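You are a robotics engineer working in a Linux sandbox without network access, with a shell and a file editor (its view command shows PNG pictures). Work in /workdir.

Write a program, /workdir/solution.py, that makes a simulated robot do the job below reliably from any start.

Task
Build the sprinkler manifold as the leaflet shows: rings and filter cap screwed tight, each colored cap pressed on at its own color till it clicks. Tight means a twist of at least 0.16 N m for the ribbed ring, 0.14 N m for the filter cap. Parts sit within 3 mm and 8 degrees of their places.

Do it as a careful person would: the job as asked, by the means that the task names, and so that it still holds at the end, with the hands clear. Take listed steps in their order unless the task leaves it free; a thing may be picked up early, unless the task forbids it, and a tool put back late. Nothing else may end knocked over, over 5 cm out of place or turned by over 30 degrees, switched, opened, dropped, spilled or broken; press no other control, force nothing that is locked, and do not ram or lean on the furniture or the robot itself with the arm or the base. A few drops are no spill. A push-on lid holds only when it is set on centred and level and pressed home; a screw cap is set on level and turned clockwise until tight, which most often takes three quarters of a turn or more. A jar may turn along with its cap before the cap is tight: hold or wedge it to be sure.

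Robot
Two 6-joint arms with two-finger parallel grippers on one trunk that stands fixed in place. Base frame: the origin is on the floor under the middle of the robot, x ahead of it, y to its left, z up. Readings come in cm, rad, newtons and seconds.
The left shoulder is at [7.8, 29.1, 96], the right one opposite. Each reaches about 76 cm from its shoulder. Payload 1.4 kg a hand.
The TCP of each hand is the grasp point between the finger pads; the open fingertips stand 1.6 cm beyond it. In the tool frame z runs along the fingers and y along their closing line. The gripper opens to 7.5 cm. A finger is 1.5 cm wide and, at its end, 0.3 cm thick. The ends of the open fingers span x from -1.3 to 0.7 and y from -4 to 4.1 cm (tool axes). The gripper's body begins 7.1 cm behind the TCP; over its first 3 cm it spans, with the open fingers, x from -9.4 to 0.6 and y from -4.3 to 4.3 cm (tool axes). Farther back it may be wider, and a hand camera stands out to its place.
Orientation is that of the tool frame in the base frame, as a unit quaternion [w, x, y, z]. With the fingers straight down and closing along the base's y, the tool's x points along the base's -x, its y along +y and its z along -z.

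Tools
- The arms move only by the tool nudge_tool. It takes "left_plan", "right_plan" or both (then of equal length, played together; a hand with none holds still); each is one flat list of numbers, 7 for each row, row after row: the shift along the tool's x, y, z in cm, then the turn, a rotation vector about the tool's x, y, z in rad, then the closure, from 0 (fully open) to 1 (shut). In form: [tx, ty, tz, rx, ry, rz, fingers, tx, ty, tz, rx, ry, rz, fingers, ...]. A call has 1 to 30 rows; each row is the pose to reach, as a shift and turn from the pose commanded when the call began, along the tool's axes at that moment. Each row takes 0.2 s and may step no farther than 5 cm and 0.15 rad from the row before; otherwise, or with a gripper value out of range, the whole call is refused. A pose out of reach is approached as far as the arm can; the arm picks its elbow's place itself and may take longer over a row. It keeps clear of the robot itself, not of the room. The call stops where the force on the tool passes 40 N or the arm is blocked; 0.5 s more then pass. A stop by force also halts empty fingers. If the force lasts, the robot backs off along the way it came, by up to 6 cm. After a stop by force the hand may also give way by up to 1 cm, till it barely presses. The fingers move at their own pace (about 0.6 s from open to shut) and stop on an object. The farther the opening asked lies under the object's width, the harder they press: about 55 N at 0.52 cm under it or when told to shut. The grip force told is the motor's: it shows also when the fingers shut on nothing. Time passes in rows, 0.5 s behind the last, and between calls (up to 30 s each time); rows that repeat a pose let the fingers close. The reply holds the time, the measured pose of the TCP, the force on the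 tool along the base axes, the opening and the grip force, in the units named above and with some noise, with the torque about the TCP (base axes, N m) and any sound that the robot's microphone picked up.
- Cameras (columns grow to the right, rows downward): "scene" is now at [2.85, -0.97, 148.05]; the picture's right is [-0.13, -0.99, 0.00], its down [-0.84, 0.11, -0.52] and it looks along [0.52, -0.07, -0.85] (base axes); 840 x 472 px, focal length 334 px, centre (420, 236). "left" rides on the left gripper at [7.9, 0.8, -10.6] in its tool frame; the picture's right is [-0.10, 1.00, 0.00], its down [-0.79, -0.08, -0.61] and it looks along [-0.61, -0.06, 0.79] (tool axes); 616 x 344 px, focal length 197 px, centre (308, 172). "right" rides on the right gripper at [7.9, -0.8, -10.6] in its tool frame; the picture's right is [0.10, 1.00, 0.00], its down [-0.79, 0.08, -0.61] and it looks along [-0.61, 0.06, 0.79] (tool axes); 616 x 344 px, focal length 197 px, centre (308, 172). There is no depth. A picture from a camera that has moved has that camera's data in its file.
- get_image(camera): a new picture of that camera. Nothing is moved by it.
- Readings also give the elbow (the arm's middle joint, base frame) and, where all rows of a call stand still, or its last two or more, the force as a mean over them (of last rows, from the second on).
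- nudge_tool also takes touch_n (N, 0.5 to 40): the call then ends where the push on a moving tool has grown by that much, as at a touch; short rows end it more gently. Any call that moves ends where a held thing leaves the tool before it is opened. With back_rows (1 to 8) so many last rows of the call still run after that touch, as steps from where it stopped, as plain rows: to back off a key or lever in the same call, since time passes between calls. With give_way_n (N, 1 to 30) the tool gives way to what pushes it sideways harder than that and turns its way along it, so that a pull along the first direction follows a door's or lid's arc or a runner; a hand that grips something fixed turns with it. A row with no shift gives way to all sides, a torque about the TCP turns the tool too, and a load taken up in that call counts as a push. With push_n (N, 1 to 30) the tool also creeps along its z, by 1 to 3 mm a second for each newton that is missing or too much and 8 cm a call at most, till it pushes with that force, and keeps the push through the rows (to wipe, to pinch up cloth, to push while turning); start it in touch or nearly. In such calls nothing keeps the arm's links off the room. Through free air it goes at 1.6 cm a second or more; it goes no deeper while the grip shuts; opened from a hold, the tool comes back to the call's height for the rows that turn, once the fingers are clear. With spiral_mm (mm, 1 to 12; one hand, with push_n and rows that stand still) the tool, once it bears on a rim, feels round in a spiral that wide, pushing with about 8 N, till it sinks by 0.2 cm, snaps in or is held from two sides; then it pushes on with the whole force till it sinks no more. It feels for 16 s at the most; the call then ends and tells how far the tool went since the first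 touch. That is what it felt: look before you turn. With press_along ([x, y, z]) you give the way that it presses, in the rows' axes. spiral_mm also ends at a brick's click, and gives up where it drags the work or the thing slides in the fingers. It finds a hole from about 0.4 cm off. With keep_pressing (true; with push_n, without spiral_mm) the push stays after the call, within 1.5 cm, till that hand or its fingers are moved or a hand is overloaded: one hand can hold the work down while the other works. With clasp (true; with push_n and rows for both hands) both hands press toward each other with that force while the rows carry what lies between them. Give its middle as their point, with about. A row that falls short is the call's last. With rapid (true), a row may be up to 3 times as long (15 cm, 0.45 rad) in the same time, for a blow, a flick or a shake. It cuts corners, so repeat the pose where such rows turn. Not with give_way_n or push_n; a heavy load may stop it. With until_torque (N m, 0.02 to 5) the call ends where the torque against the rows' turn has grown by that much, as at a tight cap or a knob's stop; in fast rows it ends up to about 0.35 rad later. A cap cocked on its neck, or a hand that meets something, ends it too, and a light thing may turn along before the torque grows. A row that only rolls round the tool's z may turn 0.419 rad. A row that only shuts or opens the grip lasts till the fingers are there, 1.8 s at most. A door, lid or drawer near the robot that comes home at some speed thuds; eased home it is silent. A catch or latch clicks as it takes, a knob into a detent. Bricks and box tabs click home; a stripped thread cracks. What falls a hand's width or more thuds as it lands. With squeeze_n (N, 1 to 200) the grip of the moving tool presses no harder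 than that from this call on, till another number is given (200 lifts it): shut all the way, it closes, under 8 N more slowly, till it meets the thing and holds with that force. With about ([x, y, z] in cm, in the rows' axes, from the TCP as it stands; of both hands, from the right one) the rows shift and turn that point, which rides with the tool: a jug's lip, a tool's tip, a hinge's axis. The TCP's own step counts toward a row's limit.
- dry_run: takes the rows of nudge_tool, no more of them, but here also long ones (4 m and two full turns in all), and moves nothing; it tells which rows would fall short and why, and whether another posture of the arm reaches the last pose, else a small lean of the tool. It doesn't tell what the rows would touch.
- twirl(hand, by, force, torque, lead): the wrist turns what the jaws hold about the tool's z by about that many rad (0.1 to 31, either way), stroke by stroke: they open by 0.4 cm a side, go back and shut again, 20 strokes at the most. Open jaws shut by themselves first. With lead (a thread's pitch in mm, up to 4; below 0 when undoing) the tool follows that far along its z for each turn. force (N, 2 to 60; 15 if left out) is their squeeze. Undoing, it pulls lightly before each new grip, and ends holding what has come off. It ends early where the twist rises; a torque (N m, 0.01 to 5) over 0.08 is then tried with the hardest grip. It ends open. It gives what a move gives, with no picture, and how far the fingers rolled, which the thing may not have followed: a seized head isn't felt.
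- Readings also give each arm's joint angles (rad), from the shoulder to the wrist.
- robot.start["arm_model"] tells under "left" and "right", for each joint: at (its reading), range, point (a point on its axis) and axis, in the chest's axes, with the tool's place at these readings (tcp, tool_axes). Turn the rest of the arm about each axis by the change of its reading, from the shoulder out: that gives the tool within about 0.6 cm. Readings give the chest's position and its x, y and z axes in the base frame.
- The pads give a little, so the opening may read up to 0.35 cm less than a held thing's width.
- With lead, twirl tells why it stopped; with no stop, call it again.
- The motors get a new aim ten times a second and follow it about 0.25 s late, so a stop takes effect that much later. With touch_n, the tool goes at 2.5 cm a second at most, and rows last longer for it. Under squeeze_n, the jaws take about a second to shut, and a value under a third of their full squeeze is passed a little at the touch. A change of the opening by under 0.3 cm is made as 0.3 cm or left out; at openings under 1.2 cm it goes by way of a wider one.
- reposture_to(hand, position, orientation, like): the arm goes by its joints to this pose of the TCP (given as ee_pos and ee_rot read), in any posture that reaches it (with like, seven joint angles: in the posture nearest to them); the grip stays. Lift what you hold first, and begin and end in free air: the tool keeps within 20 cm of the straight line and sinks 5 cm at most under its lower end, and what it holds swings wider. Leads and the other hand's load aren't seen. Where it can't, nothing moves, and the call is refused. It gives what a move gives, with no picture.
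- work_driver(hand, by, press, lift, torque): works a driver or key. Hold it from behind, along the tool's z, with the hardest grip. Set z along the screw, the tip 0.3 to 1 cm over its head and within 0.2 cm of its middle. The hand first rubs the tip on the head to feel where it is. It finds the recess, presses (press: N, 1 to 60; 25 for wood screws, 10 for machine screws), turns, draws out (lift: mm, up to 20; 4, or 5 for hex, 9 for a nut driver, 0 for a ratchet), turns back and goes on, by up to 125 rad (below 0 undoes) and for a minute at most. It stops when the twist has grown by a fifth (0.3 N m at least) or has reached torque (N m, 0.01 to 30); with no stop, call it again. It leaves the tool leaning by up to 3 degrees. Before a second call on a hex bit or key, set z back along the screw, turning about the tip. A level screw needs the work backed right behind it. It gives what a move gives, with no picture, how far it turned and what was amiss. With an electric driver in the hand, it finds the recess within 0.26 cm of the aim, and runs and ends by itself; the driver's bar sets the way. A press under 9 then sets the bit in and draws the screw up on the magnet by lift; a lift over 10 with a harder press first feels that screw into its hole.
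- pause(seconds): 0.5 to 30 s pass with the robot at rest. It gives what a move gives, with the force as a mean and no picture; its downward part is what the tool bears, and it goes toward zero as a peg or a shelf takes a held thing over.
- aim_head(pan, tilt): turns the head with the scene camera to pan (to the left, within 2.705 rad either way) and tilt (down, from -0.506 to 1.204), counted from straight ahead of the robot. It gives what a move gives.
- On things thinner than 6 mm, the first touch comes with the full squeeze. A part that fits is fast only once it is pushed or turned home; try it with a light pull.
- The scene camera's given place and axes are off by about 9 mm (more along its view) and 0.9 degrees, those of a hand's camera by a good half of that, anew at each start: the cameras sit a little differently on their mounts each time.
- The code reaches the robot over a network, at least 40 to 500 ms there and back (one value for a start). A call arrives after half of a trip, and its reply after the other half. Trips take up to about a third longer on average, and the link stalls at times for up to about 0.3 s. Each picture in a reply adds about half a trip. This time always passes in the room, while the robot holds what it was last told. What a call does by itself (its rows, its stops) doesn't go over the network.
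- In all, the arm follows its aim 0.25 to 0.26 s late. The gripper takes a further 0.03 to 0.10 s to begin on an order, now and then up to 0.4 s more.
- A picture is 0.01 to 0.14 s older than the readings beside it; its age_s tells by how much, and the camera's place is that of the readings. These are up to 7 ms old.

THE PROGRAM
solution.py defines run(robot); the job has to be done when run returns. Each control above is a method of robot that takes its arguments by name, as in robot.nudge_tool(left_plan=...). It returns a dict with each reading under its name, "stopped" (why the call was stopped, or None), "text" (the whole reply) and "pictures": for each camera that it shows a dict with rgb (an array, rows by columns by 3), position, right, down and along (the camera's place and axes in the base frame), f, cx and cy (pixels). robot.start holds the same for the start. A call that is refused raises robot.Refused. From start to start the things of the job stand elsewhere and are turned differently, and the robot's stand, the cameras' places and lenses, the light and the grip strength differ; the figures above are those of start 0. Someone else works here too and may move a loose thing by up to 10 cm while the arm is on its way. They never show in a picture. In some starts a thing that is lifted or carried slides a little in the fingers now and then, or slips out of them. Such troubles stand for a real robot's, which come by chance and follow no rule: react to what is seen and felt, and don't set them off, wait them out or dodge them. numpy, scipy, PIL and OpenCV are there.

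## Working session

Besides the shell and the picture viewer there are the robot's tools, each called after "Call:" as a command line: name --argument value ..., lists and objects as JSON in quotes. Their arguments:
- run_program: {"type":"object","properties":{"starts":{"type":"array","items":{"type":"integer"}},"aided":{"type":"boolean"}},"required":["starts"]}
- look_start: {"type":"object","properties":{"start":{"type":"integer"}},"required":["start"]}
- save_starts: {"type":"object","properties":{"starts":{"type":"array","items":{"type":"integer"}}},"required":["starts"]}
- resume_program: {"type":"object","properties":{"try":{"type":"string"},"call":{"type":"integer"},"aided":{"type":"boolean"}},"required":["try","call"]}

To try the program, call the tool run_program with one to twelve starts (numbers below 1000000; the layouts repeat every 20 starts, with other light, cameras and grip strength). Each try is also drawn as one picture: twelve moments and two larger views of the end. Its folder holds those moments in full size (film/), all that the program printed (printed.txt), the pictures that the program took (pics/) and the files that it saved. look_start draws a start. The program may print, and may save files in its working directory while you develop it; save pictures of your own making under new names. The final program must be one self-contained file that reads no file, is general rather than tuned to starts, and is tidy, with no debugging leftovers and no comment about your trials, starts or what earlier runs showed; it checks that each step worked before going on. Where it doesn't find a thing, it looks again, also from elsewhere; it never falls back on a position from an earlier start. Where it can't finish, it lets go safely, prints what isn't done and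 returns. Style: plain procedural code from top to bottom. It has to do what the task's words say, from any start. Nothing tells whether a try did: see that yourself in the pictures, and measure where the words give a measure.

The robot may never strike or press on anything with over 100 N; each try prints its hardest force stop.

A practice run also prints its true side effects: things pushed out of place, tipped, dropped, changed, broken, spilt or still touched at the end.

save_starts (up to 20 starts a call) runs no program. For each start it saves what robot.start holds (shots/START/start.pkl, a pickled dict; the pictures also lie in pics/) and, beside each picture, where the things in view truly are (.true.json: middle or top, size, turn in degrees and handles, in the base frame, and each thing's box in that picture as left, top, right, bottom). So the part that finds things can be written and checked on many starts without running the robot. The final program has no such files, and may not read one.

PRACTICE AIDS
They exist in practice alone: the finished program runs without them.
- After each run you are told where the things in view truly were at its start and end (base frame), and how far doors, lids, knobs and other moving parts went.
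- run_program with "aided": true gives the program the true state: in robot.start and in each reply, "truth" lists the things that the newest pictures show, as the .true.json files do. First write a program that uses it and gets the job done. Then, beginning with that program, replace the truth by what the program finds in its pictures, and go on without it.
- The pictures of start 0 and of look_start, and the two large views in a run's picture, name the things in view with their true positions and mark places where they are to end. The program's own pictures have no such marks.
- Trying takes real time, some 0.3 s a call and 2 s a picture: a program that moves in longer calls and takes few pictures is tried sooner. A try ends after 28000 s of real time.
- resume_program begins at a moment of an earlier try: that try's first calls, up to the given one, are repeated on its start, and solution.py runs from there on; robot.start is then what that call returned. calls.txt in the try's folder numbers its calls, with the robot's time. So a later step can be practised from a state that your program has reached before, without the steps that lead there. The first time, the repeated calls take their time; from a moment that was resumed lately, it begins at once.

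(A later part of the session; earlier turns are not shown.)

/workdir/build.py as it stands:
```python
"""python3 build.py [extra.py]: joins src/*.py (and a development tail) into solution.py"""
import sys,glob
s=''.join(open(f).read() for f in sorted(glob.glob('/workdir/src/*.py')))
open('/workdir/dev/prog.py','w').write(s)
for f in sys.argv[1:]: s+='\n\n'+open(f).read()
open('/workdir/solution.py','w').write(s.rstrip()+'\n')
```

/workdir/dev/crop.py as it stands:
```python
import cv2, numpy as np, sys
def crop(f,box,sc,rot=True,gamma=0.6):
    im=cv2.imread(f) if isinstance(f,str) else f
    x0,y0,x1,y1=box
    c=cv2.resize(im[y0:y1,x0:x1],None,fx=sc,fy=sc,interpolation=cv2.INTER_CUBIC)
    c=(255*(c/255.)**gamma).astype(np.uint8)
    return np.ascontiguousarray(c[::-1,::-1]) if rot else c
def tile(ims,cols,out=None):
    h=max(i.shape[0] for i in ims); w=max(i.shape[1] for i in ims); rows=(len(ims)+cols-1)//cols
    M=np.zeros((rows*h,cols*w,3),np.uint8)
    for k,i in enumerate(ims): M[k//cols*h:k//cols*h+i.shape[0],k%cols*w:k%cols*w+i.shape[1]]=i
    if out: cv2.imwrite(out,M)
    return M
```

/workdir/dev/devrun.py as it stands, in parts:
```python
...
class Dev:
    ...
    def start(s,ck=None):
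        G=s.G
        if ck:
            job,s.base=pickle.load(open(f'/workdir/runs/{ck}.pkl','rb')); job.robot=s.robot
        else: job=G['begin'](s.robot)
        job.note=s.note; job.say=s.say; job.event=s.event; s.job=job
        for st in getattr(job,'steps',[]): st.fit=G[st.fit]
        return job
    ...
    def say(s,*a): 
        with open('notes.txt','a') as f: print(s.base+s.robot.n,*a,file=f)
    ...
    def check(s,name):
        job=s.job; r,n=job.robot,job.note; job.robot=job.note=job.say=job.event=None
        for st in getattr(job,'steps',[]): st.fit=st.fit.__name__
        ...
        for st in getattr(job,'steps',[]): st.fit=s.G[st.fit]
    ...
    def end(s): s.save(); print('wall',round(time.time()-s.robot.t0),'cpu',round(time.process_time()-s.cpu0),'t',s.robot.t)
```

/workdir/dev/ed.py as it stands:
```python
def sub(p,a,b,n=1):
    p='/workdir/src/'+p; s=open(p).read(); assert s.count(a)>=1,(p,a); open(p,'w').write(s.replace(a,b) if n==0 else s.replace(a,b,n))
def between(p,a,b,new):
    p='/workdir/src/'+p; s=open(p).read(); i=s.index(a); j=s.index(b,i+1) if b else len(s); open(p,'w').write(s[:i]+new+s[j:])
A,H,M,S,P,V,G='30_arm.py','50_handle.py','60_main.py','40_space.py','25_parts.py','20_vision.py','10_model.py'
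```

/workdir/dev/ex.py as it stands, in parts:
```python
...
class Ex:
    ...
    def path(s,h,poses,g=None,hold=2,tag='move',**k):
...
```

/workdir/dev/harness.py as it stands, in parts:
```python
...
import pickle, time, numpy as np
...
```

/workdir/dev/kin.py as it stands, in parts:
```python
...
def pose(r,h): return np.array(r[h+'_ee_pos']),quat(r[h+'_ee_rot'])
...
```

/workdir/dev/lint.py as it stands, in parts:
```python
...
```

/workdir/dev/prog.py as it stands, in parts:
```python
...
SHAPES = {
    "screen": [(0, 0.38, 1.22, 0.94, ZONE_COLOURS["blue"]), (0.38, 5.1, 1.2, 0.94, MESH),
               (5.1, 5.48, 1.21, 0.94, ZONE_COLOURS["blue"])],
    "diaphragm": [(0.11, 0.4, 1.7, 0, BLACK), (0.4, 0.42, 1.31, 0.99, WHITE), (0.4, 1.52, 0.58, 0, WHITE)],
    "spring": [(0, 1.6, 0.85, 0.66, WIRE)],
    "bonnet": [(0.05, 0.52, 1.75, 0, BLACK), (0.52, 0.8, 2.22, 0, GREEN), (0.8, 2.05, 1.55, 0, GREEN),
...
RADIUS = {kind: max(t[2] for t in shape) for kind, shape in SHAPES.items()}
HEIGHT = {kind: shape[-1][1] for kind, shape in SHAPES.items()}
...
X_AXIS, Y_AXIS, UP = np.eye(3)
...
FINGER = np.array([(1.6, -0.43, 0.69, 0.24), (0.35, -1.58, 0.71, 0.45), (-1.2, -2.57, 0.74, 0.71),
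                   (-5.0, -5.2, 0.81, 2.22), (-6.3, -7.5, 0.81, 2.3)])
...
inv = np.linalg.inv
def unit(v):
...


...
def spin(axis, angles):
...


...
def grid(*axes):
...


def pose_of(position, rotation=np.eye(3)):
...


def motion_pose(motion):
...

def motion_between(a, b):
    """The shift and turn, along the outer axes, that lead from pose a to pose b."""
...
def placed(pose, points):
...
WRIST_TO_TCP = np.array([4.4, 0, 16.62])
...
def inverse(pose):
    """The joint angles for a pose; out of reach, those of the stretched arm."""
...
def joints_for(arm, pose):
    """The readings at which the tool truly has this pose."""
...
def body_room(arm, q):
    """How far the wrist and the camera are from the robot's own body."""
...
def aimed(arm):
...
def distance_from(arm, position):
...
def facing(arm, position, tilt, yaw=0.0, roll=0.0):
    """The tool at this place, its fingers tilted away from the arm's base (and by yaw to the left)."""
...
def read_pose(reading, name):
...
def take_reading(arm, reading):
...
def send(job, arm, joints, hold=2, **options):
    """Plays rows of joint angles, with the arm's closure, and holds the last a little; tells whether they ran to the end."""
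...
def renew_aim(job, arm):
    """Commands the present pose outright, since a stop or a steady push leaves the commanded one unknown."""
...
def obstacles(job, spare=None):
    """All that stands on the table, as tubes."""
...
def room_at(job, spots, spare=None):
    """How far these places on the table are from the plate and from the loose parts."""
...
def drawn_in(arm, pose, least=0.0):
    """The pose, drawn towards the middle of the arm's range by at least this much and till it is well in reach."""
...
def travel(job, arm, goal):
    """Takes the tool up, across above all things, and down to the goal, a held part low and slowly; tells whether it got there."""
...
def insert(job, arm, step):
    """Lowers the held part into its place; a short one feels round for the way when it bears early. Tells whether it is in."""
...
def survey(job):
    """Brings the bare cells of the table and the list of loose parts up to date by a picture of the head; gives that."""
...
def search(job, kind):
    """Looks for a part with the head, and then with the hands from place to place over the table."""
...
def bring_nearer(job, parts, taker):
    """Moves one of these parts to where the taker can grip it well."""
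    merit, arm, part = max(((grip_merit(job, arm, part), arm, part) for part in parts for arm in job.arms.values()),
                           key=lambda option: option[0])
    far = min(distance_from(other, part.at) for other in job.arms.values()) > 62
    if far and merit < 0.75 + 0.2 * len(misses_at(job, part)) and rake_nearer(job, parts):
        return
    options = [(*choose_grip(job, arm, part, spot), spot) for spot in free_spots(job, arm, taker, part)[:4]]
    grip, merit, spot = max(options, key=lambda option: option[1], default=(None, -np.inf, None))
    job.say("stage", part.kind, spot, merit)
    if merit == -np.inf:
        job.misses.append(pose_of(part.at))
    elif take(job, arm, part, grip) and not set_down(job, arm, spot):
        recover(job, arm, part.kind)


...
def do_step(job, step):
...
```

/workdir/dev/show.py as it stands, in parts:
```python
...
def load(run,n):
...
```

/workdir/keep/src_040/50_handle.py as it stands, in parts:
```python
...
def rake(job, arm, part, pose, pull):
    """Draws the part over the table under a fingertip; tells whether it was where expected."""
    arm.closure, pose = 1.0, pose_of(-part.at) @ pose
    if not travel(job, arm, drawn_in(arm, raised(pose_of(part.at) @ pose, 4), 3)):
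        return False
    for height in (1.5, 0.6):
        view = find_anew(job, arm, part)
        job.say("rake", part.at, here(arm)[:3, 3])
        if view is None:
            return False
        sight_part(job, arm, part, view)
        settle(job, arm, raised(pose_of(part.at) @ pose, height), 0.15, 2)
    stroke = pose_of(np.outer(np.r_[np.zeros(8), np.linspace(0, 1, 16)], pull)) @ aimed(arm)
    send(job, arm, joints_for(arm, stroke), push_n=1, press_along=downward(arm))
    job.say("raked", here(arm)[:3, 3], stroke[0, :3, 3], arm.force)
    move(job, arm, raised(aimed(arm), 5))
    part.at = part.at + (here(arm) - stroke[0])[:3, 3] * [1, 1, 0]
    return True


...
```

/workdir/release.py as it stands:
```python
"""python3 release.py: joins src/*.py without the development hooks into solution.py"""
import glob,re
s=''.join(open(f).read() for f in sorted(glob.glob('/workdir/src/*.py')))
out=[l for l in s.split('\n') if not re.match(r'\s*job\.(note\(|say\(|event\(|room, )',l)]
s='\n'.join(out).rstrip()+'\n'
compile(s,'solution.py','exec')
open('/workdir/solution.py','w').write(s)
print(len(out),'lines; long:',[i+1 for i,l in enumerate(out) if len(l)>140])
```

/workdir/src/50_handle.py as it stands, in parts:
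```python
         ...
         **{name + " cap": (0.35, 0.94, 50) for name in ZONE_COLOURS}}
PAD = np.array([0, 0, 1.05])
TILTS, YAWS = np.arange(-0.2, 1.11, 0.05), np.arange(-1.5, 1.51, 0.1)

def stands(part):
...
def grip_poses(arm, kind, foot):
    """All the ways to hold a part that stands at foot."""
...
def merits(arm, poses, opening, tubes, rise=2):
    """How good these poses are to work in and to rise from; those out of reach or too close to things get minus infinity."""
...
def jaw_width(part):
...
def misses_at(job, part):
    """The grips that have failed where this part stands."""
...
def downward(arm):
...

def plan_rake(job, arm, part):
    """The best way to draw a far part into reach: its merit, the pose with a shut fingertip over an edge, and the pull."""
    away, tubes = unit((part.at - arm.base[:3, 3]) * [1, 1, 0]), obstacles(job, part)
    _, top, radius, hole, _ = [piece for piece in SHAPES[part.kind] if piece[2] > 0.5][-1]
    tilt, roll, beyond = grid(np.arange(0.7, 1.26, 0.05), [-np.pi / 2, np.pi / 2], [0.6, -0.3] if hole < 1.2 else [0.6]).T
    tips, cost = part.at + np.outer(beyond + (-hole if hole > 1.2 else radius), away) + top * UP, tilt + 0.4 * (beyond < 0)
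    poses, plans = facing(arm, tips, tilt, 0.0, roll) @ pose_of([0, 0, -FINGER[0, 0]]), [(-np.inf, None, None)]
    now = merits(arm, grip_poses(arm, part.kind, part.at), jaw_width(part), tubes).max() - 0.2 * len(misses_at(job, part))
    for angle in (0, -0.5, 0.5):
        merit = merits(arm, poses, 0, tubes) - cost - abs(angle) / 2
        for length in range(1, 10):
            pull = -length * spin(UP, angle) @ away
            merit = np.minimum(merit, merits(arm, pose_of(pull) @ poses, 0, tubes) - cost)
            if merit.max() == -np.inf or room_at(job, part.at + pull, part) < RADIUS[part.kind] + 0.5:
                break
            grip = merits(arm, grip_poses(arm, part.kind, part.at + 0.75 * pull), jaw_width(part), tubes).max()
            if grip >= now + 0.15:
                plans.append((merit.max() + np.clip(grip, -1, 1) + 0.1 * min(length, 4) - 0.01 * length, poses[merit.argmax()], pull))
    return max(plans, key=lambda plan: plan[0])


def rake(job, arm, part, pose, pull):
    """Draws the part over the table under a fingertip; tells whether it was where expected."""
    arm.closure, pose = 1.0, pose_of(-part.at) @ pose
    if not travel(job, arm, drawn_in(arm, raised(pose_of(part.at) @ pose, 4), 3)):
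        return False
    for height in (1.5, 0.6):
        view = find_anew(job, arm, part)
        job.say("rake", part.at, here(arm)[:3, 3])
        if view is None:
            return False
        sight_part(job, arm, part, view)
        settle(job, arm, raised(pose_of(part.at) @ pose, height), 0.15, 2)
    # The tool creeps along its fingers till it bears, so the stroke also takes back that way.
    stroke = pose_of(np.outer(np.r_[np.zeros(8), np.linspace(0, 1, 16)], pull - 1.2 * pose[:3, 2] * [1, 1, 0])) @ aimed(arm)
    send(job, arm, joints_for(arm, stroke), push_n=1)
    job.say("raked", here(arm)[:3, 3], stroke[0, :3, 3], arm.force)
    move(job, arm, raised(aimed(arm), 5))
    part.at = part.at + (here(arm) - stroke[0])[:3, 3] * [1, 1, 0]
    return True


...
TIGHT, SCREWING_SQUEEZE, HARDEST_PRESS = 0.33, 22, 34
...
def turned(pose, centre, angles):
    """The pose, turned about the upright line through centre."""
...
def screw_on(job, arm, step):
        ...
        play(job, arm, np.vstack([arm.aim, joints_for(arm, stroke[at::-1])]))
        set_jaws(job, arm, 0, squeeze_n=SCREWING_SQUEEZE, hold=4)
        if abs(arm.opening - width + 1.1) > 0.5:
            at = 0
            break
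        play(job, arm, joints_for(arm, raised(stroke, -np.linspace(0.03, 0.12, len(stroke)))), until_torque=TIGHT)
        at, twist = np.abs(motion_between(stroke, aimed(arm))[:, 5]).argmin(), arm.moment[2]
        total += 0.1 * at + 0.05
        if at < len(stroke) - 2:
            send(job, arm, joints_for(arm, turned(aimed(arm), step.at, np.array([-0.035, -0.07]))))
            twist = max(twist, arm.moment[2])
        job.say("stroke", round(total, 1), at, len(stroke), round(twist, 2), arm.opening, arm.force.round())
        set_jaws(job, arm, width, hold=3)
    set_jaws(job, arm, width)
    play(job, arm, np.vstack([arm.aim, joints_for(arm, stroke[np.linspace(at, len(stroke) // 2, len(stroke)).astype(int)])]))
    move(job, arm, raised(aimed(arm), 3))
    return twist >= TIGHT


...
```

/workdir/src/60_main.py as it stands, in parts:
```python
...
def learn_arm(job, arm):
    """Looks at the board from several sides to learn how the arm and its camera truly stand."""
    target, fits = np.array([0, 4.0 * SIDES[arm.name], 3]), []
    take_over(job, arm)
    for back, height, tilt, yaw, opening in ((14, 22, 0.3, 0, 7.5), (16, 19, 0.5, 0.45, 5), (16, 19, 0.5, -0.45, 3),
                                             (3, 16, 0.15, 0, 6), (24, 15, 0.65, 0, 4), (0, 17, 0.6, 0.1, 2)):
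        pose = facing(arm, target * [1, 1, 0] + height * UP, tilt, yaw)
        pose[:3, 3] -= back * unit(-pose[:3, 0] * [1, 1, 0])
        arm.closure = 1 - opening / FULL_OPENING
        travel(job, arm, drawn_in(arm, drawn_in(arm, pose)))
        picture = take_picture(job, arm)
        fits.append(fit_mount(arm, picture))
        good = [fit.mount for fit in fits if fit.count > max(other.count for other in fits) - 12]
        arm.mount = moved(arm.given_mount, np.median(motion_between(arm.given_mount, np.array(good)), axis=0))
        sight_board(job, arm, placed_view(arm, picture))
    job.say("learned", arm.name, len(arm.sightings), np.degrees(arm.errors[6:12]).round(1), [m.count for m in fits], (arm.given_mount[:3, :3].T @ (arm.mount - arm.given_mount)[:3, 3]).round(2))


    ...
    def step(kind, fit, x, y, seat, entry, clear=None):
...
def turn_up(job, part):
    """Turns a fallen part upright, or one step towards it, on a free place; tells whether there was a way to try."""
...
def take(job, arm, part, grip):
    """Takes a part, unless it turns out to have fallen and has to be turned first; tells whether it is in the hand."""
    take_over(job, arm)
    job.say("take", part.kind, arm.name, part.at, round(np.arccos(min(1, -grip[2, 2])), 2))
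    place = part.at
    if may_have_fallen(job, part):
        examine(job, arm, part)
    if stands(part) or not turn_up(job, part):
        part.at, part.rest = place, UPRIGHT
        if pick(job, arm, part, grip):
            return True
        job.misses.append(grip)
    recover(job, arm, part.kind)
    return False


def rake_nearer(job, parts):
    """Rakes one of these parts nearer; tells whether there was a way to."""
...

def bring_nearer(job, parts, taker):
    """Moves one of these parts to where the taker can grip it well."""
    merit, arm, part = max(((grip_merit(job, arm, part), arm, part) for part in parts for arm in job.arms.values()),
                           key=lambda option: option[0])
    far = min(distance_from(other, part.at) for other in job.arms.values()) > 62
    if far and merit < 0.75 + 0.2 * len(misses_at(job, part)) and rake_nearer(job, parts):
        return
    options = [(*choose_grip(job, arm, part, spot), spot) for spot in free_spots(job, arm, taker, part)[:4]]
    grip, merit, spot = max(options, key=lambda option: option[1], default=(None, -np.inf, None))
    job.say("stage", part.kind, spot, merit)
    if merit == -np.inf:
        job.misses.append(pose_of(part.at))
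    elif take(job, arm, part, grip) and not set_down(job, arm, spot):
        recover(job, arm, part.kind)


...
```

```bash
cd /workdir/dev; python3 - <<'E'
from show import *
import pickle
log=pickle.load(open('/workdir/runs/052_start412/log.pkl','rb'))
for i in (12,13,14,16):
    r=log[i][2]; print(i,r['left_ee_pos'],r['left_joint angles'],r['left_elbow'],r['left_ft_force'])
print(log[13][2]['text'][-420:])
job,_=pickle.load(open('/workdir/runs/052_start412/ck_0.pkl','rb')); arm=job.arms['left']
P0=read_pose(log[12][2],'left'); pl=np.reshape(log[13][1]['left_plan'],(-1,7))
for k,row in enumerate(pl):
    P=P0@motion_pose(row[:6]); q=inverse(inv(arm.origin)@P)
    print(k+1,P[:3,3],q,round(float(body_room(arm,q)),1),placed(P,-WRIST_TO_TCP[None])[0],(P@arm.given_mount)[:3,3])
E
ls ../runs/ | grep 324; grep -n "force" ../runs/040_start324/calls.txt | head -5 | cut -c1-200; sed -n 14,20p ../runs/040_start324/calls.txt | cut -c1-200
```

```text
12 [43.0, -9.95, 91.07] [0.798, 1.014, 0.0, 0.6, 1.138, 1.401, -0.33] [23.01, 12.5, 109.89] [-3.0, 3.6, -1.6]
13 [39.15, -10.1, 85.12] [0.873, 1.232, 0.0, 0.387, 1.326, 1.532, -0.066] [23.29, 9.42, 104.79] [-0.5, -0.7, -2.5]
14 [39.35, -10.4, 85.44] [0.874, 1.234, 0.0, 0.372, 1.325, 1.532, -0.066] [23.3, 9.4, 104.69] [-3.1, 3.8, 1.1]
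16 [37.96, -8.72, 86.65] [0.874, 1.049, 0.0, 0.688, 1.218, 1.532, -0.066] [22.0, 10.89, 109.21] [3.9, -4.8, 0.7]
elbow: [7.0, -33.8, 122.3]
left joints allow a turn about the tool's z of: [1.92, -2.094]
chest position: [-0.02, 0.01, 95.99]
chest axes: [[1.0, 0.0, 0.0], [0.0, 1.0, 0.0], [0.0, 0.0, 1.0]]
head pan, tilt: [-0.304, 0.998]
stops so far: 1, the hardest at 40 N
stopped in row 17 (left hand): the force on the tool passed its limit at 40 N (the readings are from after the stop); the commanded pose is now the measured one
1 [ 42.81 -10.05  90.81] [-0.8   1.03  0.57  1.16  0.16  0.31] 22.8 [ 42.17  -7.5  107.8 ] [38.95  0.92 97.43]
2 [ 42.61 -10.14  90.54] [-0.81  1.05  0.55  1.17  0.15  0.3 ] 22.4 [ 42.05  -7.77 107.56] [38.64  0.7  97.3 ]
3 [ 42.42 -10.23  90.28] [-0.81  1.06  0.53  1.18  0.14  0.28] 22.1 [ 41.93  -8.03 107.33] [38.33  0.49 97.17]
4 [ 42.21 -10.31  90.02] [-0.82  1.08  0.51  1.2   0.13  0.26] 21.7 [ 41.8   -8.29 107.09] [38.02  0.28 97.04]
5 [ 42.01 -10.39  89.75] [-0.82  1.09  0.49  1.21  0.12  0.24] 21.3 [ 41.67  -8.54 106.84] [37.7   0.07 96.9 ]
6 [ 41.8  -10.47  89.49] [-0.83  1.11  0.47  1.23  0.11  0.22] 20.9 [ 41.53  -8.79 106.6 ] [37.38 -0.14 96.76]
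7 [ 41.59 -10.54  89.23] [-0.83  1.12  0.45  1.24  0.11  0.21] 20.5 [ 41.38  -9.03 106.35] [37.06 -0.35 96.62]
8 [ 41.37 -10.6   88.96] [-0.84  1.14  0.43  1.25  0.1   0.19] 20.1 [ 41.23  -9.27 106.1 ] [36.73 -0.56 96.48]
9 [ 41.15 -10.66  88.7 ] [-0.84  1.15  0.41  1.27  0.09  0.17] 19.7 [ 41.07  -9.5  105.85] [36.4  -0.76 96.34]
10 [ 40.93 -10.72  88.43] [-0.85  1.17  0.39  1.28  0.08  0.15] 19.3 [ 40.91  -9.73 105.6 ] [36.07 -0.96 96.19]
11 [ 40.7  -10.77  88.17] [-0.85  1.18  0.37  1.3   0.07  0.14] 18.9 [ 40.74  -9.95 105.34] [35.74 -1.16 96.05]
12 [ 40.48 -10.82  87.91] [-0.86  1.2   0.35  1.31  0.06  0.12] 18.5 [ 40.57 -10.17 105.08] [35.4  -1.36 95.9 ]
13 [ 40.24 -10.86  87.64] [-0.87  1.21  0.33  1.33  0.05  0.1 ] 18.0 [ 40.39 -10.38 104.83] [35.06 -1.56 95.74]
14 [ 40.01 -10.9   87.38] [-0.87  1.23  0.31  1.34  0.04  0.08] 17.6 [ 40.21 -10.58 104.57] [34.72 -1.75 95.59]
15 [ 39.77 -10.93  87.11] [-0.88  1.24  0.29  1.36  0.03  0.06] 17.1 [ 40.02 -10.78 104.3 ] [34.38 -1.94 95.43]
16 [ 39.53 -10.96  86.85] [-0.88  1.26  0.26  1.37  0.03  0.05] 16.7 [ 39.83 -10.98 104.04] [34.04 -2.13 95.27]
17 [ 39.29 -10.98  86.59] [-0.89  1.28  0.24  1.39  0.02  0.03] 16.2 [ 39.63 -11.17 103.77] [33.69 -2.32 95.11]
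18 [ 39.05 -11.    86.32] [-0.89  1.28  0.24  1.39  0.01  0.01] 15.7 [ 39.42 -11.35 103.51] [33.34 -2.5  94.94]
19 [ 38.8  -11.01  86.06] [-0.9   1.29  0.24  1.39 -0.   -0.01] 15.3 [ 39.22 -11.53 103.24] [32.99 -2.68 94.77]
20 [ 38.8  -11.01  86.06] [-0.9   1.29  0.24  1.39 -0.   -0.01] 15.3 [ 39.22 -11.53 103.24] [32.99 -2.68 94.77]
21 [ 38.8  -11.01  86.06] [-0.9   1.29  0.24  1.39 -0.   -0.01] 15.3 [ 39.22 -11.53 103.24] [32.99 -2.68 94.77]
040_start324
14 28.8 s nudge_tool
15 28.9 s get_image
16 32.6 s nudge_tool
17 32.7 s get_image
18 37.1 s nudge_tool
19 41.3 s nudge_tool
20 44.7 s nudge_tool
```

```bash
cd /workdir/dev && python3 - <<'E'
from ed import *
sub(M,"travel(job, arm, drawn_in(arm, drawn_in(arm, pose)))","travel(job, arm, drawn_in(arm, drawn_in(arm, pose, max(distance_from(arm, pose[:3, 3]) - 60, 0))))")
sub(H,'''    # The tool creeps along its fingers till it bears, so the stroke also takes back that way.
    stroke = pose_of(np.outer(np.r_[np.zeros(8), np.linspace(0, 1, 16)], pull - 1.2 * pose[:3, 2] * [1, 1, 0])) @ aimed(arm)
    send(job, arm, joints_for(arm, stroke), push_n=1)
''','''    stroke = pose_of(np.outer(np.r_[np.zeros(8), np.linspace(0, 1, 16)], pull)) @ aimed(arm)
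    send(job, arm, joints_for(arm, stroke), push_n=1, press_along=downward(arm))
''')
between(H,'def plan_rake','def rake(job','''def plan_rake(job, arm, part):
    """The best way to draw a far part into reach: its merit, the pose with a shut fingertip over an edge, and the pull."""
    away, tubes = unit((part.at - arm.base[:3, 3]) * [1, 1, 0]), obstacles(job, part)
    _, top, radius, hole, _ = [piece for piece in SHAPES[part.kind] if piece[2] > 0.5][-1]
    if not stands(part):
        top, radius, hole = 2 * fallen_middle(part)[2], 0, 0
    tilt, roll, beyond = grid(np.arange(0.7, 1.26, 0.05), [-np.pi / 2, np.pi / 2], [0.6, -0.3] if hole < 1.2 else [0.6]).T
    tips, cost = part.at + np.outer(beyond + (-hole if hole > 1.2 else radius), away) + top * UP, tilt + 0.4 * (beyond < 0)
    poses, plans = facing(arm, tips, tilt, 0.0, roll) @ pose_of([0, 0, -FINGER[0, 0]]), [(-np.inf, None, None)]

    def grip_after(shift):
        return merits(arm, grip_poses(arm, part.kind, part.at + shift), jaw_width(part), tubes).max()

    to_beat = grip_after(0) + 0.1 - 0.2 * len(misses_at(job, part)) if stands(part) else -np.inf
    for angle in (0, -0.5, 0.5):
        merit, way = merits(arm, poses, 0, tubes) - cost - abs(angle) / 2, -spin(UP, angle) @ away
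        for length in range(2, 10):
            merit = np.minimum(merit, merits(arm, pose_of(length * way) @ poses, 0, tubes) - cost)
            if merit.max() == -np.inf or room_at(job, part.at + length * way, part) < RADIUS[part.kind] + 0.5:
                break
            grip = grip_after((length - RAKE_LAG) * way)
            if grip >= to_beat:
                worth = merit.max() + np.clip(grip, -1, 1) + 0.1 * min(length, 4 if stands(part) else 7) - 0.01 * length
                plans.append((worth, poses[merit.argmax()], length * way))
    return max(plans, key=lambda plan: plan[0])


''')
sub(H,"top, radius, hole = 2 * fallen_middle(part)[2], 0, 0","top, radius, hole = 2 * placed(part.rest, HEIGHT[part.kind] / 2 * UP)[2], 0, 0")
sub(H,"PAD = np.array([0, 0, 1.05])\n","PAD, RAKE_LAG = np.array([0, 0, 1.05]), 1.4\n")
sub(H,'''        if at < len(stroke) - 2:
            send(job, arm, joints_for(arm, turned(aimed(arm), step.at, np.array([-0.035, -0.07]))))
            twist = max(twist, arm.moment[2])
''','''        for _ in range(min(2 * (len(stroke) - 2 - at), 8)):
            if twist < TIGHT:
                send(job, arm, [joints_for(arm, turned(aimed(arm), step.at, -0.05))])
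                total, at, twist = total + 0.05, np.abs(motion_between(stroke, aimed(arm))[:, 5]).argmin(), arm.moment[2]
''')
sub(M,'''    if stands(part) or not turn_up(job, part):
''','''    if stands(part) or not (turn_up(job, part) or rake_nearer(job, [part])):
''')
sub(M,'''    if far and merit < 0.75 + 0.2 * len(misses_at(job, part)) and rake_nearer(job, parts):
''','''    if far and merit < (0.75 + 0.2 * len(misses_at(job, part)) if may_rake else -9) and rake_nearer(job, parts):
''')
sub(M,'def bring_nearer(job, parts, taker):','def bring_nearer(job, parts, taker, may_rake=True):')
sub(M,'''            bring_nearer(job, parts, taker)
''','''            bring_nearer(job, parts, taker, moves < 4)
''')
E
cd /workdir; grep -n "def rake_nearer" -A14 src/60_main.py; grep -n "def screw_on" -A32 src/50_handle.py; cat exp/one.py
```

```text
247:def rake_nearer(job, parts):
248-    """Rakes one of these parts nearer; tells whether there was a way to."""
249-    plans = [(*plan_rake(job, arm, part), arm, part) for part in parts for arm in job.arms.values()
250-             if 62 < distance_from(arm, part.at) < 82]
251-    merit, pose, pull, arm, part = max(plans, key=lambda plan: plan[0], default=[-np.inf] * 5)
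252-    if merit > -np.inf:
253-        job.say("plan rake", merit, arm.name, part.at, pull)
254-        take_over(job, arm)
255-        if not rake(job, arm, part, pose, pull):
256-            job.misses.append(pose_of(part.at))
257-        survey(job)
258-    return merit > -np.inf
259-
260-
261-def bring_nearer(job, parts, taker, may_rake=True):
517:def screw_on(job, arm, step):
518-    """Turns the held part clockwise onto its thread, in strokes, until it is tight; tells whether it is."""
519-    total, width = start_thread(job, arm, step), 2 * GRIPS[step.kind][1] + 1.0
520-    if not total:
521-        return False
522-    arm.held = None
523-    set_jaws(job, arm, width, hold=3)
524-    poses = stroke_range(job, arm, step.kind, np.r_[step.at[:2], step.entry])
525-    at, twist = len(poses) // 2, 0
526-    travel(job, arm, raised(poses[at], 0.5))
527-    look_at_board(job, arm)
528-    while total < 25 and twist < TIGHT:
529-        stroke = raised(poses, -min(THREAD_LEAD * total / (2 * np.pi), step.entry - step.at[2]))
530-        play(job, arm, np.vstack([arm.aim, joints_for(arm, stroke[at::-1])]))
531-        set_jaws(job, arm, 0, squeeze_n=SCREWING_SQUEEZE, hold=4)
532-        if abs(arm.opening - width + 1.1) > 0.5:
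533-            at = 0
534-            break
535-        play(job, arm, joints_for(arm, raised(stroke, -np.linspace(0.03, 0.12, len(stroke)))), until_torque=TIGHT)
536-        at, twist = np.abs(motion_between(stroke, aimed(arm))[:, 5]).argmin(), arm.moment[2]
537-        total += 0.1 * at + 0.05
538-        for _ in range(min(2 * (len(stroke) - 2 - at), 8)):
539-            if twist < TIGHT:
540-                send(job, arm, [joints_for(arm, turned(aimed(arm), step.at, -0.05))])
541-                total, at, twist = total + 0.05, np.abs(motion_between(stroke, aimed(arm))[:, 5]).argmin(), arm.moment[2]
542-        job.say("stroke", round(total, 1), at, len(stroke), round(twist, 2), arm.opening, arm.force.round())
543-        set_jaws(job, arm, width, hold=3)
544-    set_jaws(job, arm, width)
545-    play(job, arm, np.vstack([arm.aim, joints_for(arm, stroke[np.linspace(at, len(stroke) // 2, len(stroke)).astype(int)])]))
546-    move(job, arm, raised(aimed(arm), 3))
547-    return twist >= TIGHT
548-
549-
import sys; sys.path.insert(0,'/workdir/dev')
from devrun import Dev
import os,re
CKS={100:'036_start100/ck_9',112:'036_start112/ck_9'}
N=1
def run(robot):
    dev=Dev(robot,globals()); job=dev.start(CKS[int(re.search(r'start(\d+)',os.getcwd()).group(1))])
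    try:
        for k in range(N):
            dev.check(20-len(job.steps))
            if not do_step(job, job.steps[0]): break
            job.steps.pop(0)
        dev.say('end',len(job.steps))
    finally: dev.end()
```

```bash
cd /workdir/dev && python3 - <<'E'
from ed import *
sub(H,'''        for _ in range(min(2 * (len(stroke) - 2 - at), 8)):
            if twist < TIGHT:
                send(job, arm, [joints_for(arm, turned(aimed(arm), step.at, -0.05))])
                total, at, twist = total + 0.05, np.abs(motion_between(stroke, aimed(arm))[:, 5]).argmin(), arm.moment[2]
''','''        # A stop eases the twist, so it is built up again in small steps and read.
        while twist < TIGHT and at < len(stroke) - 2 and send(job, arm, [joints_for(arm, turned(aimed(arm), step.at, -0.035))]):
            total, at, twist = total + 0.035, np.abs(motion_between(stroke, aimed(arm))[:, 5]).argmin(), arm.moment[2]
''')
sub(M,"merit < (0.75 + 0.2 * len(misses_at(job, part)) if may_rake else -9) and","merit < 0.75 + 0.2 * len(misses_at(job, part)) - 0.1 * moves and")
sub(M,'def bring_nearer(job, parts, taker, may_rake=True):','def bring_nearer(job, parts, taker, moves=0):')
sub(M,'bring_nearer(job, parts, taker, moves < 4)','bring_nearer(job, parts, taker, moves)')
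sub(M,'"""Moves one of these parts to where the taker can grip it well."""','"""Moves one of these parts to where the taker can grip it well; the more moves have gone before, the less it rakes."""')
E
cd /workdir; cat > exp/one.py <<'E'
import sys; sys.path.insert(0,'/workdir/dev')
from devrun import Dev
import os,re
CKS={412:('052_start412/ck_9',1,None),416:('052_start416/ck_2',2,None),417:('052_start417/ck_16',1,'coil'),414:('052_start414/ck_13',1,None),418:('052_start418/ck_13',1,None)}
def run(robot):
    ck,N,trouble=CKS[int(re.search(r'start(\d+)',os.getcwd()).group(1))]
    dev=Dev(robot,globals()); job=dev.start(ck)
    try:
        if trouble:
            r=job.robot.pause(seconds=0.5); job.troubled.add(trouble)
            for arm in job.arms.values(): take_reading(arm,r); arm.held=None; arm.trim=np.zeros(6); renew_aim(job,arm)
            survey(job)
        for k in range(N):
            dev.check(20-len(job.steps))
            if not do_step(job, job.steps[0]): break
            job.steps.pop(0)
        dev.say('end',len(job.steps))
    finally: dev.end()
E
python3 build.py exp/one.py; grep "== checkpoint" runs/052_start418/notes.txt | sed -n 12,15p; grep -n "plan rake" runs/052_start418/notes.txt | head -2 | cut -c1-80; sed -n 1053,1058p runs/052_start417/calls.txt
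```

```text
780 == checkpoint 11 t 1315.8
851 == checkpoint 12 t 1480.3
920 == checkpoint 13 t 1639.3
1026 == checkpoint 14 t 1892.9
283:920 plan rake 1.5109431884977993 right [ 21.13 -26.82   0.  ] [-3.89  0.91  
292:933 plan rake 1.4982366455170015 right [ 21.28 -27.04   0.  ] [-3.89  0.92  
1053 2102.4 s reposture_to
1054 2107.9 s nudge_tool
1055 2108.3 s get_image
1056 2116.1 s nudge_tool
1057 2116.4 s get_image
1058 2120.6 s nudge_tool
```

Call:
resume_program --try "052_start417" --call 1055

```text
start 417: the program ran to its end; ended at 2237 s after 64 calls; force stops 0; side effects: none; picture: runs/053_start417/film.png
truly, at the start (base frame, cm): valve diaphragm middle [34.6, 3.9, 74.8], turned 5.0 degrees; valve spring middle [68.9, 5.3, 74.8], turned 162.0 degrees; valve diaphragm middle [37.0, -9.2, 74.8], turned -47.0 degrees; valve spring middle [61.3, 9.4, 74.8], turned 102.0 degrees; valve bonnet middle [37.5, 31.1, 75.3], turned 37.0 degrees; solenoid coil middle [76.0, -43.3, 75.5], turned 150.0 degrees; valve diaphragm middle [37.5, 14.2, 74.8], turned -151.0 degrees; valve spring middle [45.8, -49.0, 74.8], turned -71.0 degrees; valve bonnet middle [44.9, 14.5, 75.3], turned 49.0 degrees; solenoid coil middle [66.9, -40.8, 75.5], turned -93.0 degrees; filter screen middle [49.1, 23.5, 76.8], turned 21.0 degrees; ribbed ring middle [46.8, -38.3, 74.7], turned -74.0 degrees; red zone cap middle [37.9, -21.0, 74.7], turned -145.0 degrees; ribbed ring middle [50.9, -54.6, 74.7], turned -179.0 degrees; blue zone cap middle [35.6, -29.7, 74.7], turned 44.0 degrees; ribbed ring middle [59.0, -39.0, 74.7], turned -100.0 degrees
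truly, at the end (base frame, cm): valve diaphragm middle [53.9, -18.8, 80.0], turned -31.0 degrees; valve spring middle [53.9, -27.5, 80.4], turned 111.0 degrees; valve bonnet middle [54.0, -27.4, 80.9], turned 145.0 degrees; solenoid coil middle [48.0, -18.8, 80.3], turned -24.0 degrees; valve diaphragm middle [53.9, -10.1, 80.0], turned -54.0 degrees; valve spring middle [53.9, -18.8, 80.4], turned 47.0 degrees; valve bonnet middle [54.0, -18.7, 80.9], turned -39.0 degrees; solenoid coil middle [48.1, -27.4, 80.3], turned -121.0 degrees; valve diaphragm middle [53.9, -27.4, 80.0], turned 160.0 degrees; valve spring middle [53.9, -10.1, 80.4], turned -22.0 degrees; valve bonnet middle [54.1, -10.0, 80.9], turned 23.0 degrees; solenoid coil middle [48.1, -10.0, 80.3], turned -58.0 degrees; ribbed ring middle [54.0, -18.7, 80.2], turned -63.0 degrees; red zone cap middle [37.9, -21.0, 74.7], turned -145.0 degrees; ribbed ring middle [54.0, -27.4, 80.2], turned -161.0 degrees; blue zone cap middle [35.6, -29.7, 74.7], turned 44.0 degrees
wall 82 cpu 9 t 2236.3
```

Call:
resume_program --try "052_start414" --call 845

```text
start 414: the program ran to its end; ended at 1533 s after 67 calls; force stops 0; side effects: none; picture: runs/054_start414/film.png
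truly, at the start (base frame, cm): valve diaphragm middle [43.2, 16.2, 74.8], turned -160.0 degrees; valve spring middle [21.0, -6.7, 74.8], turned -67.0 degrees; valve bonnet middle [61.2, 19.4, 75.3], turned 147.0 degrees; solenoid coil middle [28.0, -28.2, 75.5], turned 8.0 degrees; valve diaphragm middle [26.9, 31.6, 74.8], turned -56.0 degrees; valve spring middle [26.6, -6.3, 74.8], turned 22.0 degrees; valve bonnet middle [30.3, 19.0, 75.3], turned -53.0 degrees; solenoid coil middle [48.2, -50.0, 75.5], turned 81.0 degrees; valve diaphragm middle [48.9, 24.2, 74.8], turned -68.0 degrees; valve spring middle [56.6, -7.2, 74.8], turned -113.0 degrees; valve bonnet middle [40.8, 31.2, 75.3], turned 60.0 degrees; solenoid coil middle [53.8, -28.0, 75.5], turned -174.0 degrees; filter screen middle [56.0, 10.1, 76.8], turned -82.0 degrees; ribbed ring middle [32.3, -40.4, 74.7], turned 38.0 degrees; red zone cap middle [23.2, -12.7, 74.7], turned -138.0 degrees; ribbed ring middle [43.4, -35.4, 74.7], turned -43.0 degrees
truly, at the end (base frame, cm): valve diaphragm middle [43.9, -13.7, 80.0], turned 153.0 degrees; valve spring middle [43.8, -22.4, 80.4], turned -130.0 degrees; valve bonnet middle [44.0, -22.4, 80.9], turned -4.0 degrees; solenoid coil middle [28.0, -28.2, 75.5], turned 8.0 degrees; valve diaphragm middle [43.9, -22.4, 80.0], turned 179.0 degrees; valve spring middle [43.9, -13.7, 80.4], turned 4.0 degrees; valve bonnet middle [44.0, -13.8, 80.9], turned -111.0 degrees; solenoid coil middle [48.2, -50.0, 75.5], turned 81.0 degrees; valve diaphragm middle [43.9, -5.0, 80.0], turned -102.0 degrees; valve bonnet middle [44.0, -5.0, 80.9], turned 16.0 degrees; solenoid coil middle [53.8, -28.0, 75.5], turned -174.0 degrees; filter screen middle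 [43.9, 4.0, 79.0], turned -94.0 degrees; ribbed ring middle [44.0, -22.4, 80.2], turned 63.0 degrees; red zone cap middle [23.2, -12.7, 74.7], turned -138.0 degrees; ribbed ring middle [44.0, -13.7, 80.1], turned -40.0 degrees; blue zone cap middle [35.2, -32.9, 74.7], turned 89.0 degrees
wall 132 cpu 2 t 1533.1
```

Call:
resume_program --try "052_start416" --call 136

```text
start 416: the program ran to its end; ended at 490 s after 153 calls; force stops 0; side effects: none; picture: runs/055_start416/film.png
truly, at the start (base frame, cm): valve diaphragm middle [70.4, -0.3, 74.8], turned 74.0 degrees; valve spring middle [71.9, -24.9, 74.8], turned -78.0 degrees; valve bonnet middle [71.8, 19.1, 75.3], turned 99.0 degrees; solenoid coil middle [36.8, -30.4, 75.5], turned -83.0 degrees; valve diaphragm middle [70.5, 6.8, 74.8], turned 5.0 degrees; valve spring middle [41.3, -43.5, 74.8], turned 159.0 degrees; valve bonnet middle [56.5, 9.0, 75.3], turned -112.0 degrees; solenoid coil middle [35.3, -52.2, 75.5], turned 55.0 degrees; valve diaphragm middle [40.0, 24.3, 74.8], turned -75.0 degrees; valve spring middle [36.9, -35.6, 74.8], turned 99.0 degrees; valve bonnet middle [41.0, -0.4, 75.3], turned 10.0 degrees; solenoid coil middle [57.1, -51.3, 75.5], turned 168.0 degrees; filter screen middle [34.7, 7.7, 76.8], turned 65.0 degrees; ribbed ring middle [41.5, -49.5, 74.7], turned -90.0 degrees; red zone cap middle [32.1, -35.8, 74.7], turned -141.0 degrees; ribbed ring middle [50.0, -49.4, 74.7], turned 134.0 degrees
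truly, at the end (base frame, cm): valve diaphragm middle [54.1, -37.4, 80.0], turned 66.0 degrees; valve spring middle [71.9, -24.9, 74.8], turned -78.0 degrees; valve bonnet middle [71.8, 19.1, 75.3], turned 99.0 degrees; solenoid coil middle [36.8, -30.4, 75.5], turned -83.0 degrees; valve diaphragm middle [54.0, -28.7, 80.0], turned -69.0 degrees; valve spring middle [41.3, -43.5, 74.8], turned 159.0 degrees; valve bonnet middle [56.5, 9.0, 75.3], turned -112.0 degrees; solenoid coil middle [35.3, -52.2, 75.5], turned 55.0 degrees; valve diaphragm middle [54.0, -20.0, 80.0], turned -149.0 degrees; valve spring middle [36.9, -35.6, 74.8], turned 99.0 degrees; valve bonnet middle [41.0, -0.4, 75.3], turned 10.0 degrees; solenoid coil middle [57.1, -51.3, 75.5], turned 168.0 degrees; filter screen middle [54.0, -10.9, 79.0], turned 35.0 degrees; ribbed ring middle [41.5, -49.5, 74.7], turned -90.0 degrees; red zone cap middle [32.1, -35.8, 74.7], turned -141.0 degrees; ribbed ring middle [50.0, -49.4, 74.7], turned 134.0 degrees
wall 185 cpu 9 t 489.4
```

```bash
cd /workdir; grep -vE " (route|renew|above|seen|likeness|stock|table|held) " runs/053_start417/notes.txt | cut -c1-140; echo; grep -E "stroke|end" runs/054_start414/notes.txt | cut -c1-100; echo; python3 dev/rakes.py '055*' | cut -c1-150; grep -vE " (route|renew|above|seen|likeness|stock|table|held|rake|raked) " runs/055_start416/notes.txt | cut -c1-140
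```

```text
1011 == checkpoint 16 t 2112.1
1011 stage coil [ -9.5 -37.    0. ] 1.953665923656804
1011 take coil right [ 20.75 -29.26   0.  ] 0.95
1017 examined coil 3 [1. 0. 0.] 1.2325328925245758 [1.88 1.88 1.99]
1017 turn up coil left -inf [-0.8 -0.8] [-9.12 61.35  2.53]
1019 recover 4.4 None
1021 plan rake 0.6937732843472435 right [ 20.75 -29.26   0.  ] [-3.93  0.74  0.  ]
1023 rake [ 20.47 -28.38   0.  ] [ 17.46 -28.63   8.03]
1025 rake [ 20.65 -28.19   0.  ] [ 20.12 -28.23   5.63]
1028 raked [ 17.15 -27.51   1.32] [ 20.21 -28.19   4.53] [ 0.6 -0.1  1.5]
1031 take coil right [ 20.54 -28.49   0.  ] 0.95
1037 examined coil 3 [0. 0. 1.] 3.989589007822622 [1.39 1.47 3.99]
1071 placed coil [ -4.33 -13.09   4.82] d [0.07 0.   0.02] [-0.  0. -0.] 206 0.81
1071 end 3

881 stroke 2.7 20 21 0.04 5.54 [4. 0. 3.]
885 stroke 4.8 20 21 0.05 5.54 [ 2. -0.  2.]
889 stroke 6.8 20 21 0.06 5.47 [4. 0. 0.]
893 stroke 8.8 20 21 0.05 5.36 [4. 0. 1.]
897 stroke 10.9 20 21 0.05 5.47 [ 1. -0. -0.]
901 stroke 13.0 20 21 0.09 5.54 [-0.  0.  0.]
907 stroke 13.5 5 21 0.64 5.36 [-5.  1.  2.]
912 end 6

055_start416 136 None left [18.1 31. ] pull [-3.8  1.4] tool None sink 0 moved None
055_start416 213 diaphragm right [17.9 23.8] pull [-4.5 -2.1] tool [-2.6 -1.3] sink 1.03 moved [-2.9 -1.8]
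136 == checkpoint 2 t 225.2
143 stage diaphragm [-17.   30.5   0. ] 2.35
143 take diaphragm left [10.53 34.56  0.  ] 0.65
153 touch diaphragm -0.3 [-5.  1.  7.] -0.46 0.65
167 down [-17.05  30.55   0.19] F [-3.  2.  6.] tilt 0.62
170 take diaphragm right [-17.05  30.55   0.  ] 0.15
182 touch diaphragm -0.65 [0. 1. 7.] -0.44 0.15
213 placed diaphragm [ 1.57 -4.41  5.23] d [-0.03 -0.02  0.03] [ 0. -0. -0.] 231 0.85
213 == checkpoint 3 t 357.7
225 stage diaphragm [-17. -37.   0.] 1.9014234798150067
225 take diaphragm right [15.09 22.5   0.  ] 0.9
236 touch diaphragm -0.22 [-5. -3.  3.] -0.21 0.92
249 down [-17.02 -37.06   0.43] F [-2.  2.  5.] tilt 0.88
251 take diaphragm right [-17.02 -37.06   0.  ] 0.2
262 touch diaphragm -0.57 [-2.  3.  7.] -0.71 0.2
289 placed diaphragm [  1.62 -13.05   5.24] d [0.02 0.04 0.04] [-0. -0.  0.] 237 0.87
289 end 16
```

```bash
cd /workdir && python3 release.py && python3 dev/lint.py solution.py | head -30 && wc solution.py && awk 'length>140' solution.py | wc -l
```

```text
1803 lines; long: []
unused local foot in part_tubes
unused local headings in rests_of
unused local near in detect
unused local within in detect
unused local least in detect
unused local wood in detect
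unused local wood in locate
unused local along in rows_along
unused local opening in finger_corners
unused local side in finger_corners
unused local z in finger_corners
unused local thickness in finger_corners
unused local spare in obstacles
unused local opening in hand_balls
unused local low in hand_balls
unused local high in hand_balls
unused local thickness in hand_balls
unused local part in misses_at
unused local view in sits
unused local room in begin
unused local front in survey
unused local slack in plan_turning
unused ['SLATE', 'run']
long []
 1802 11631 89699 solution.py
0
```

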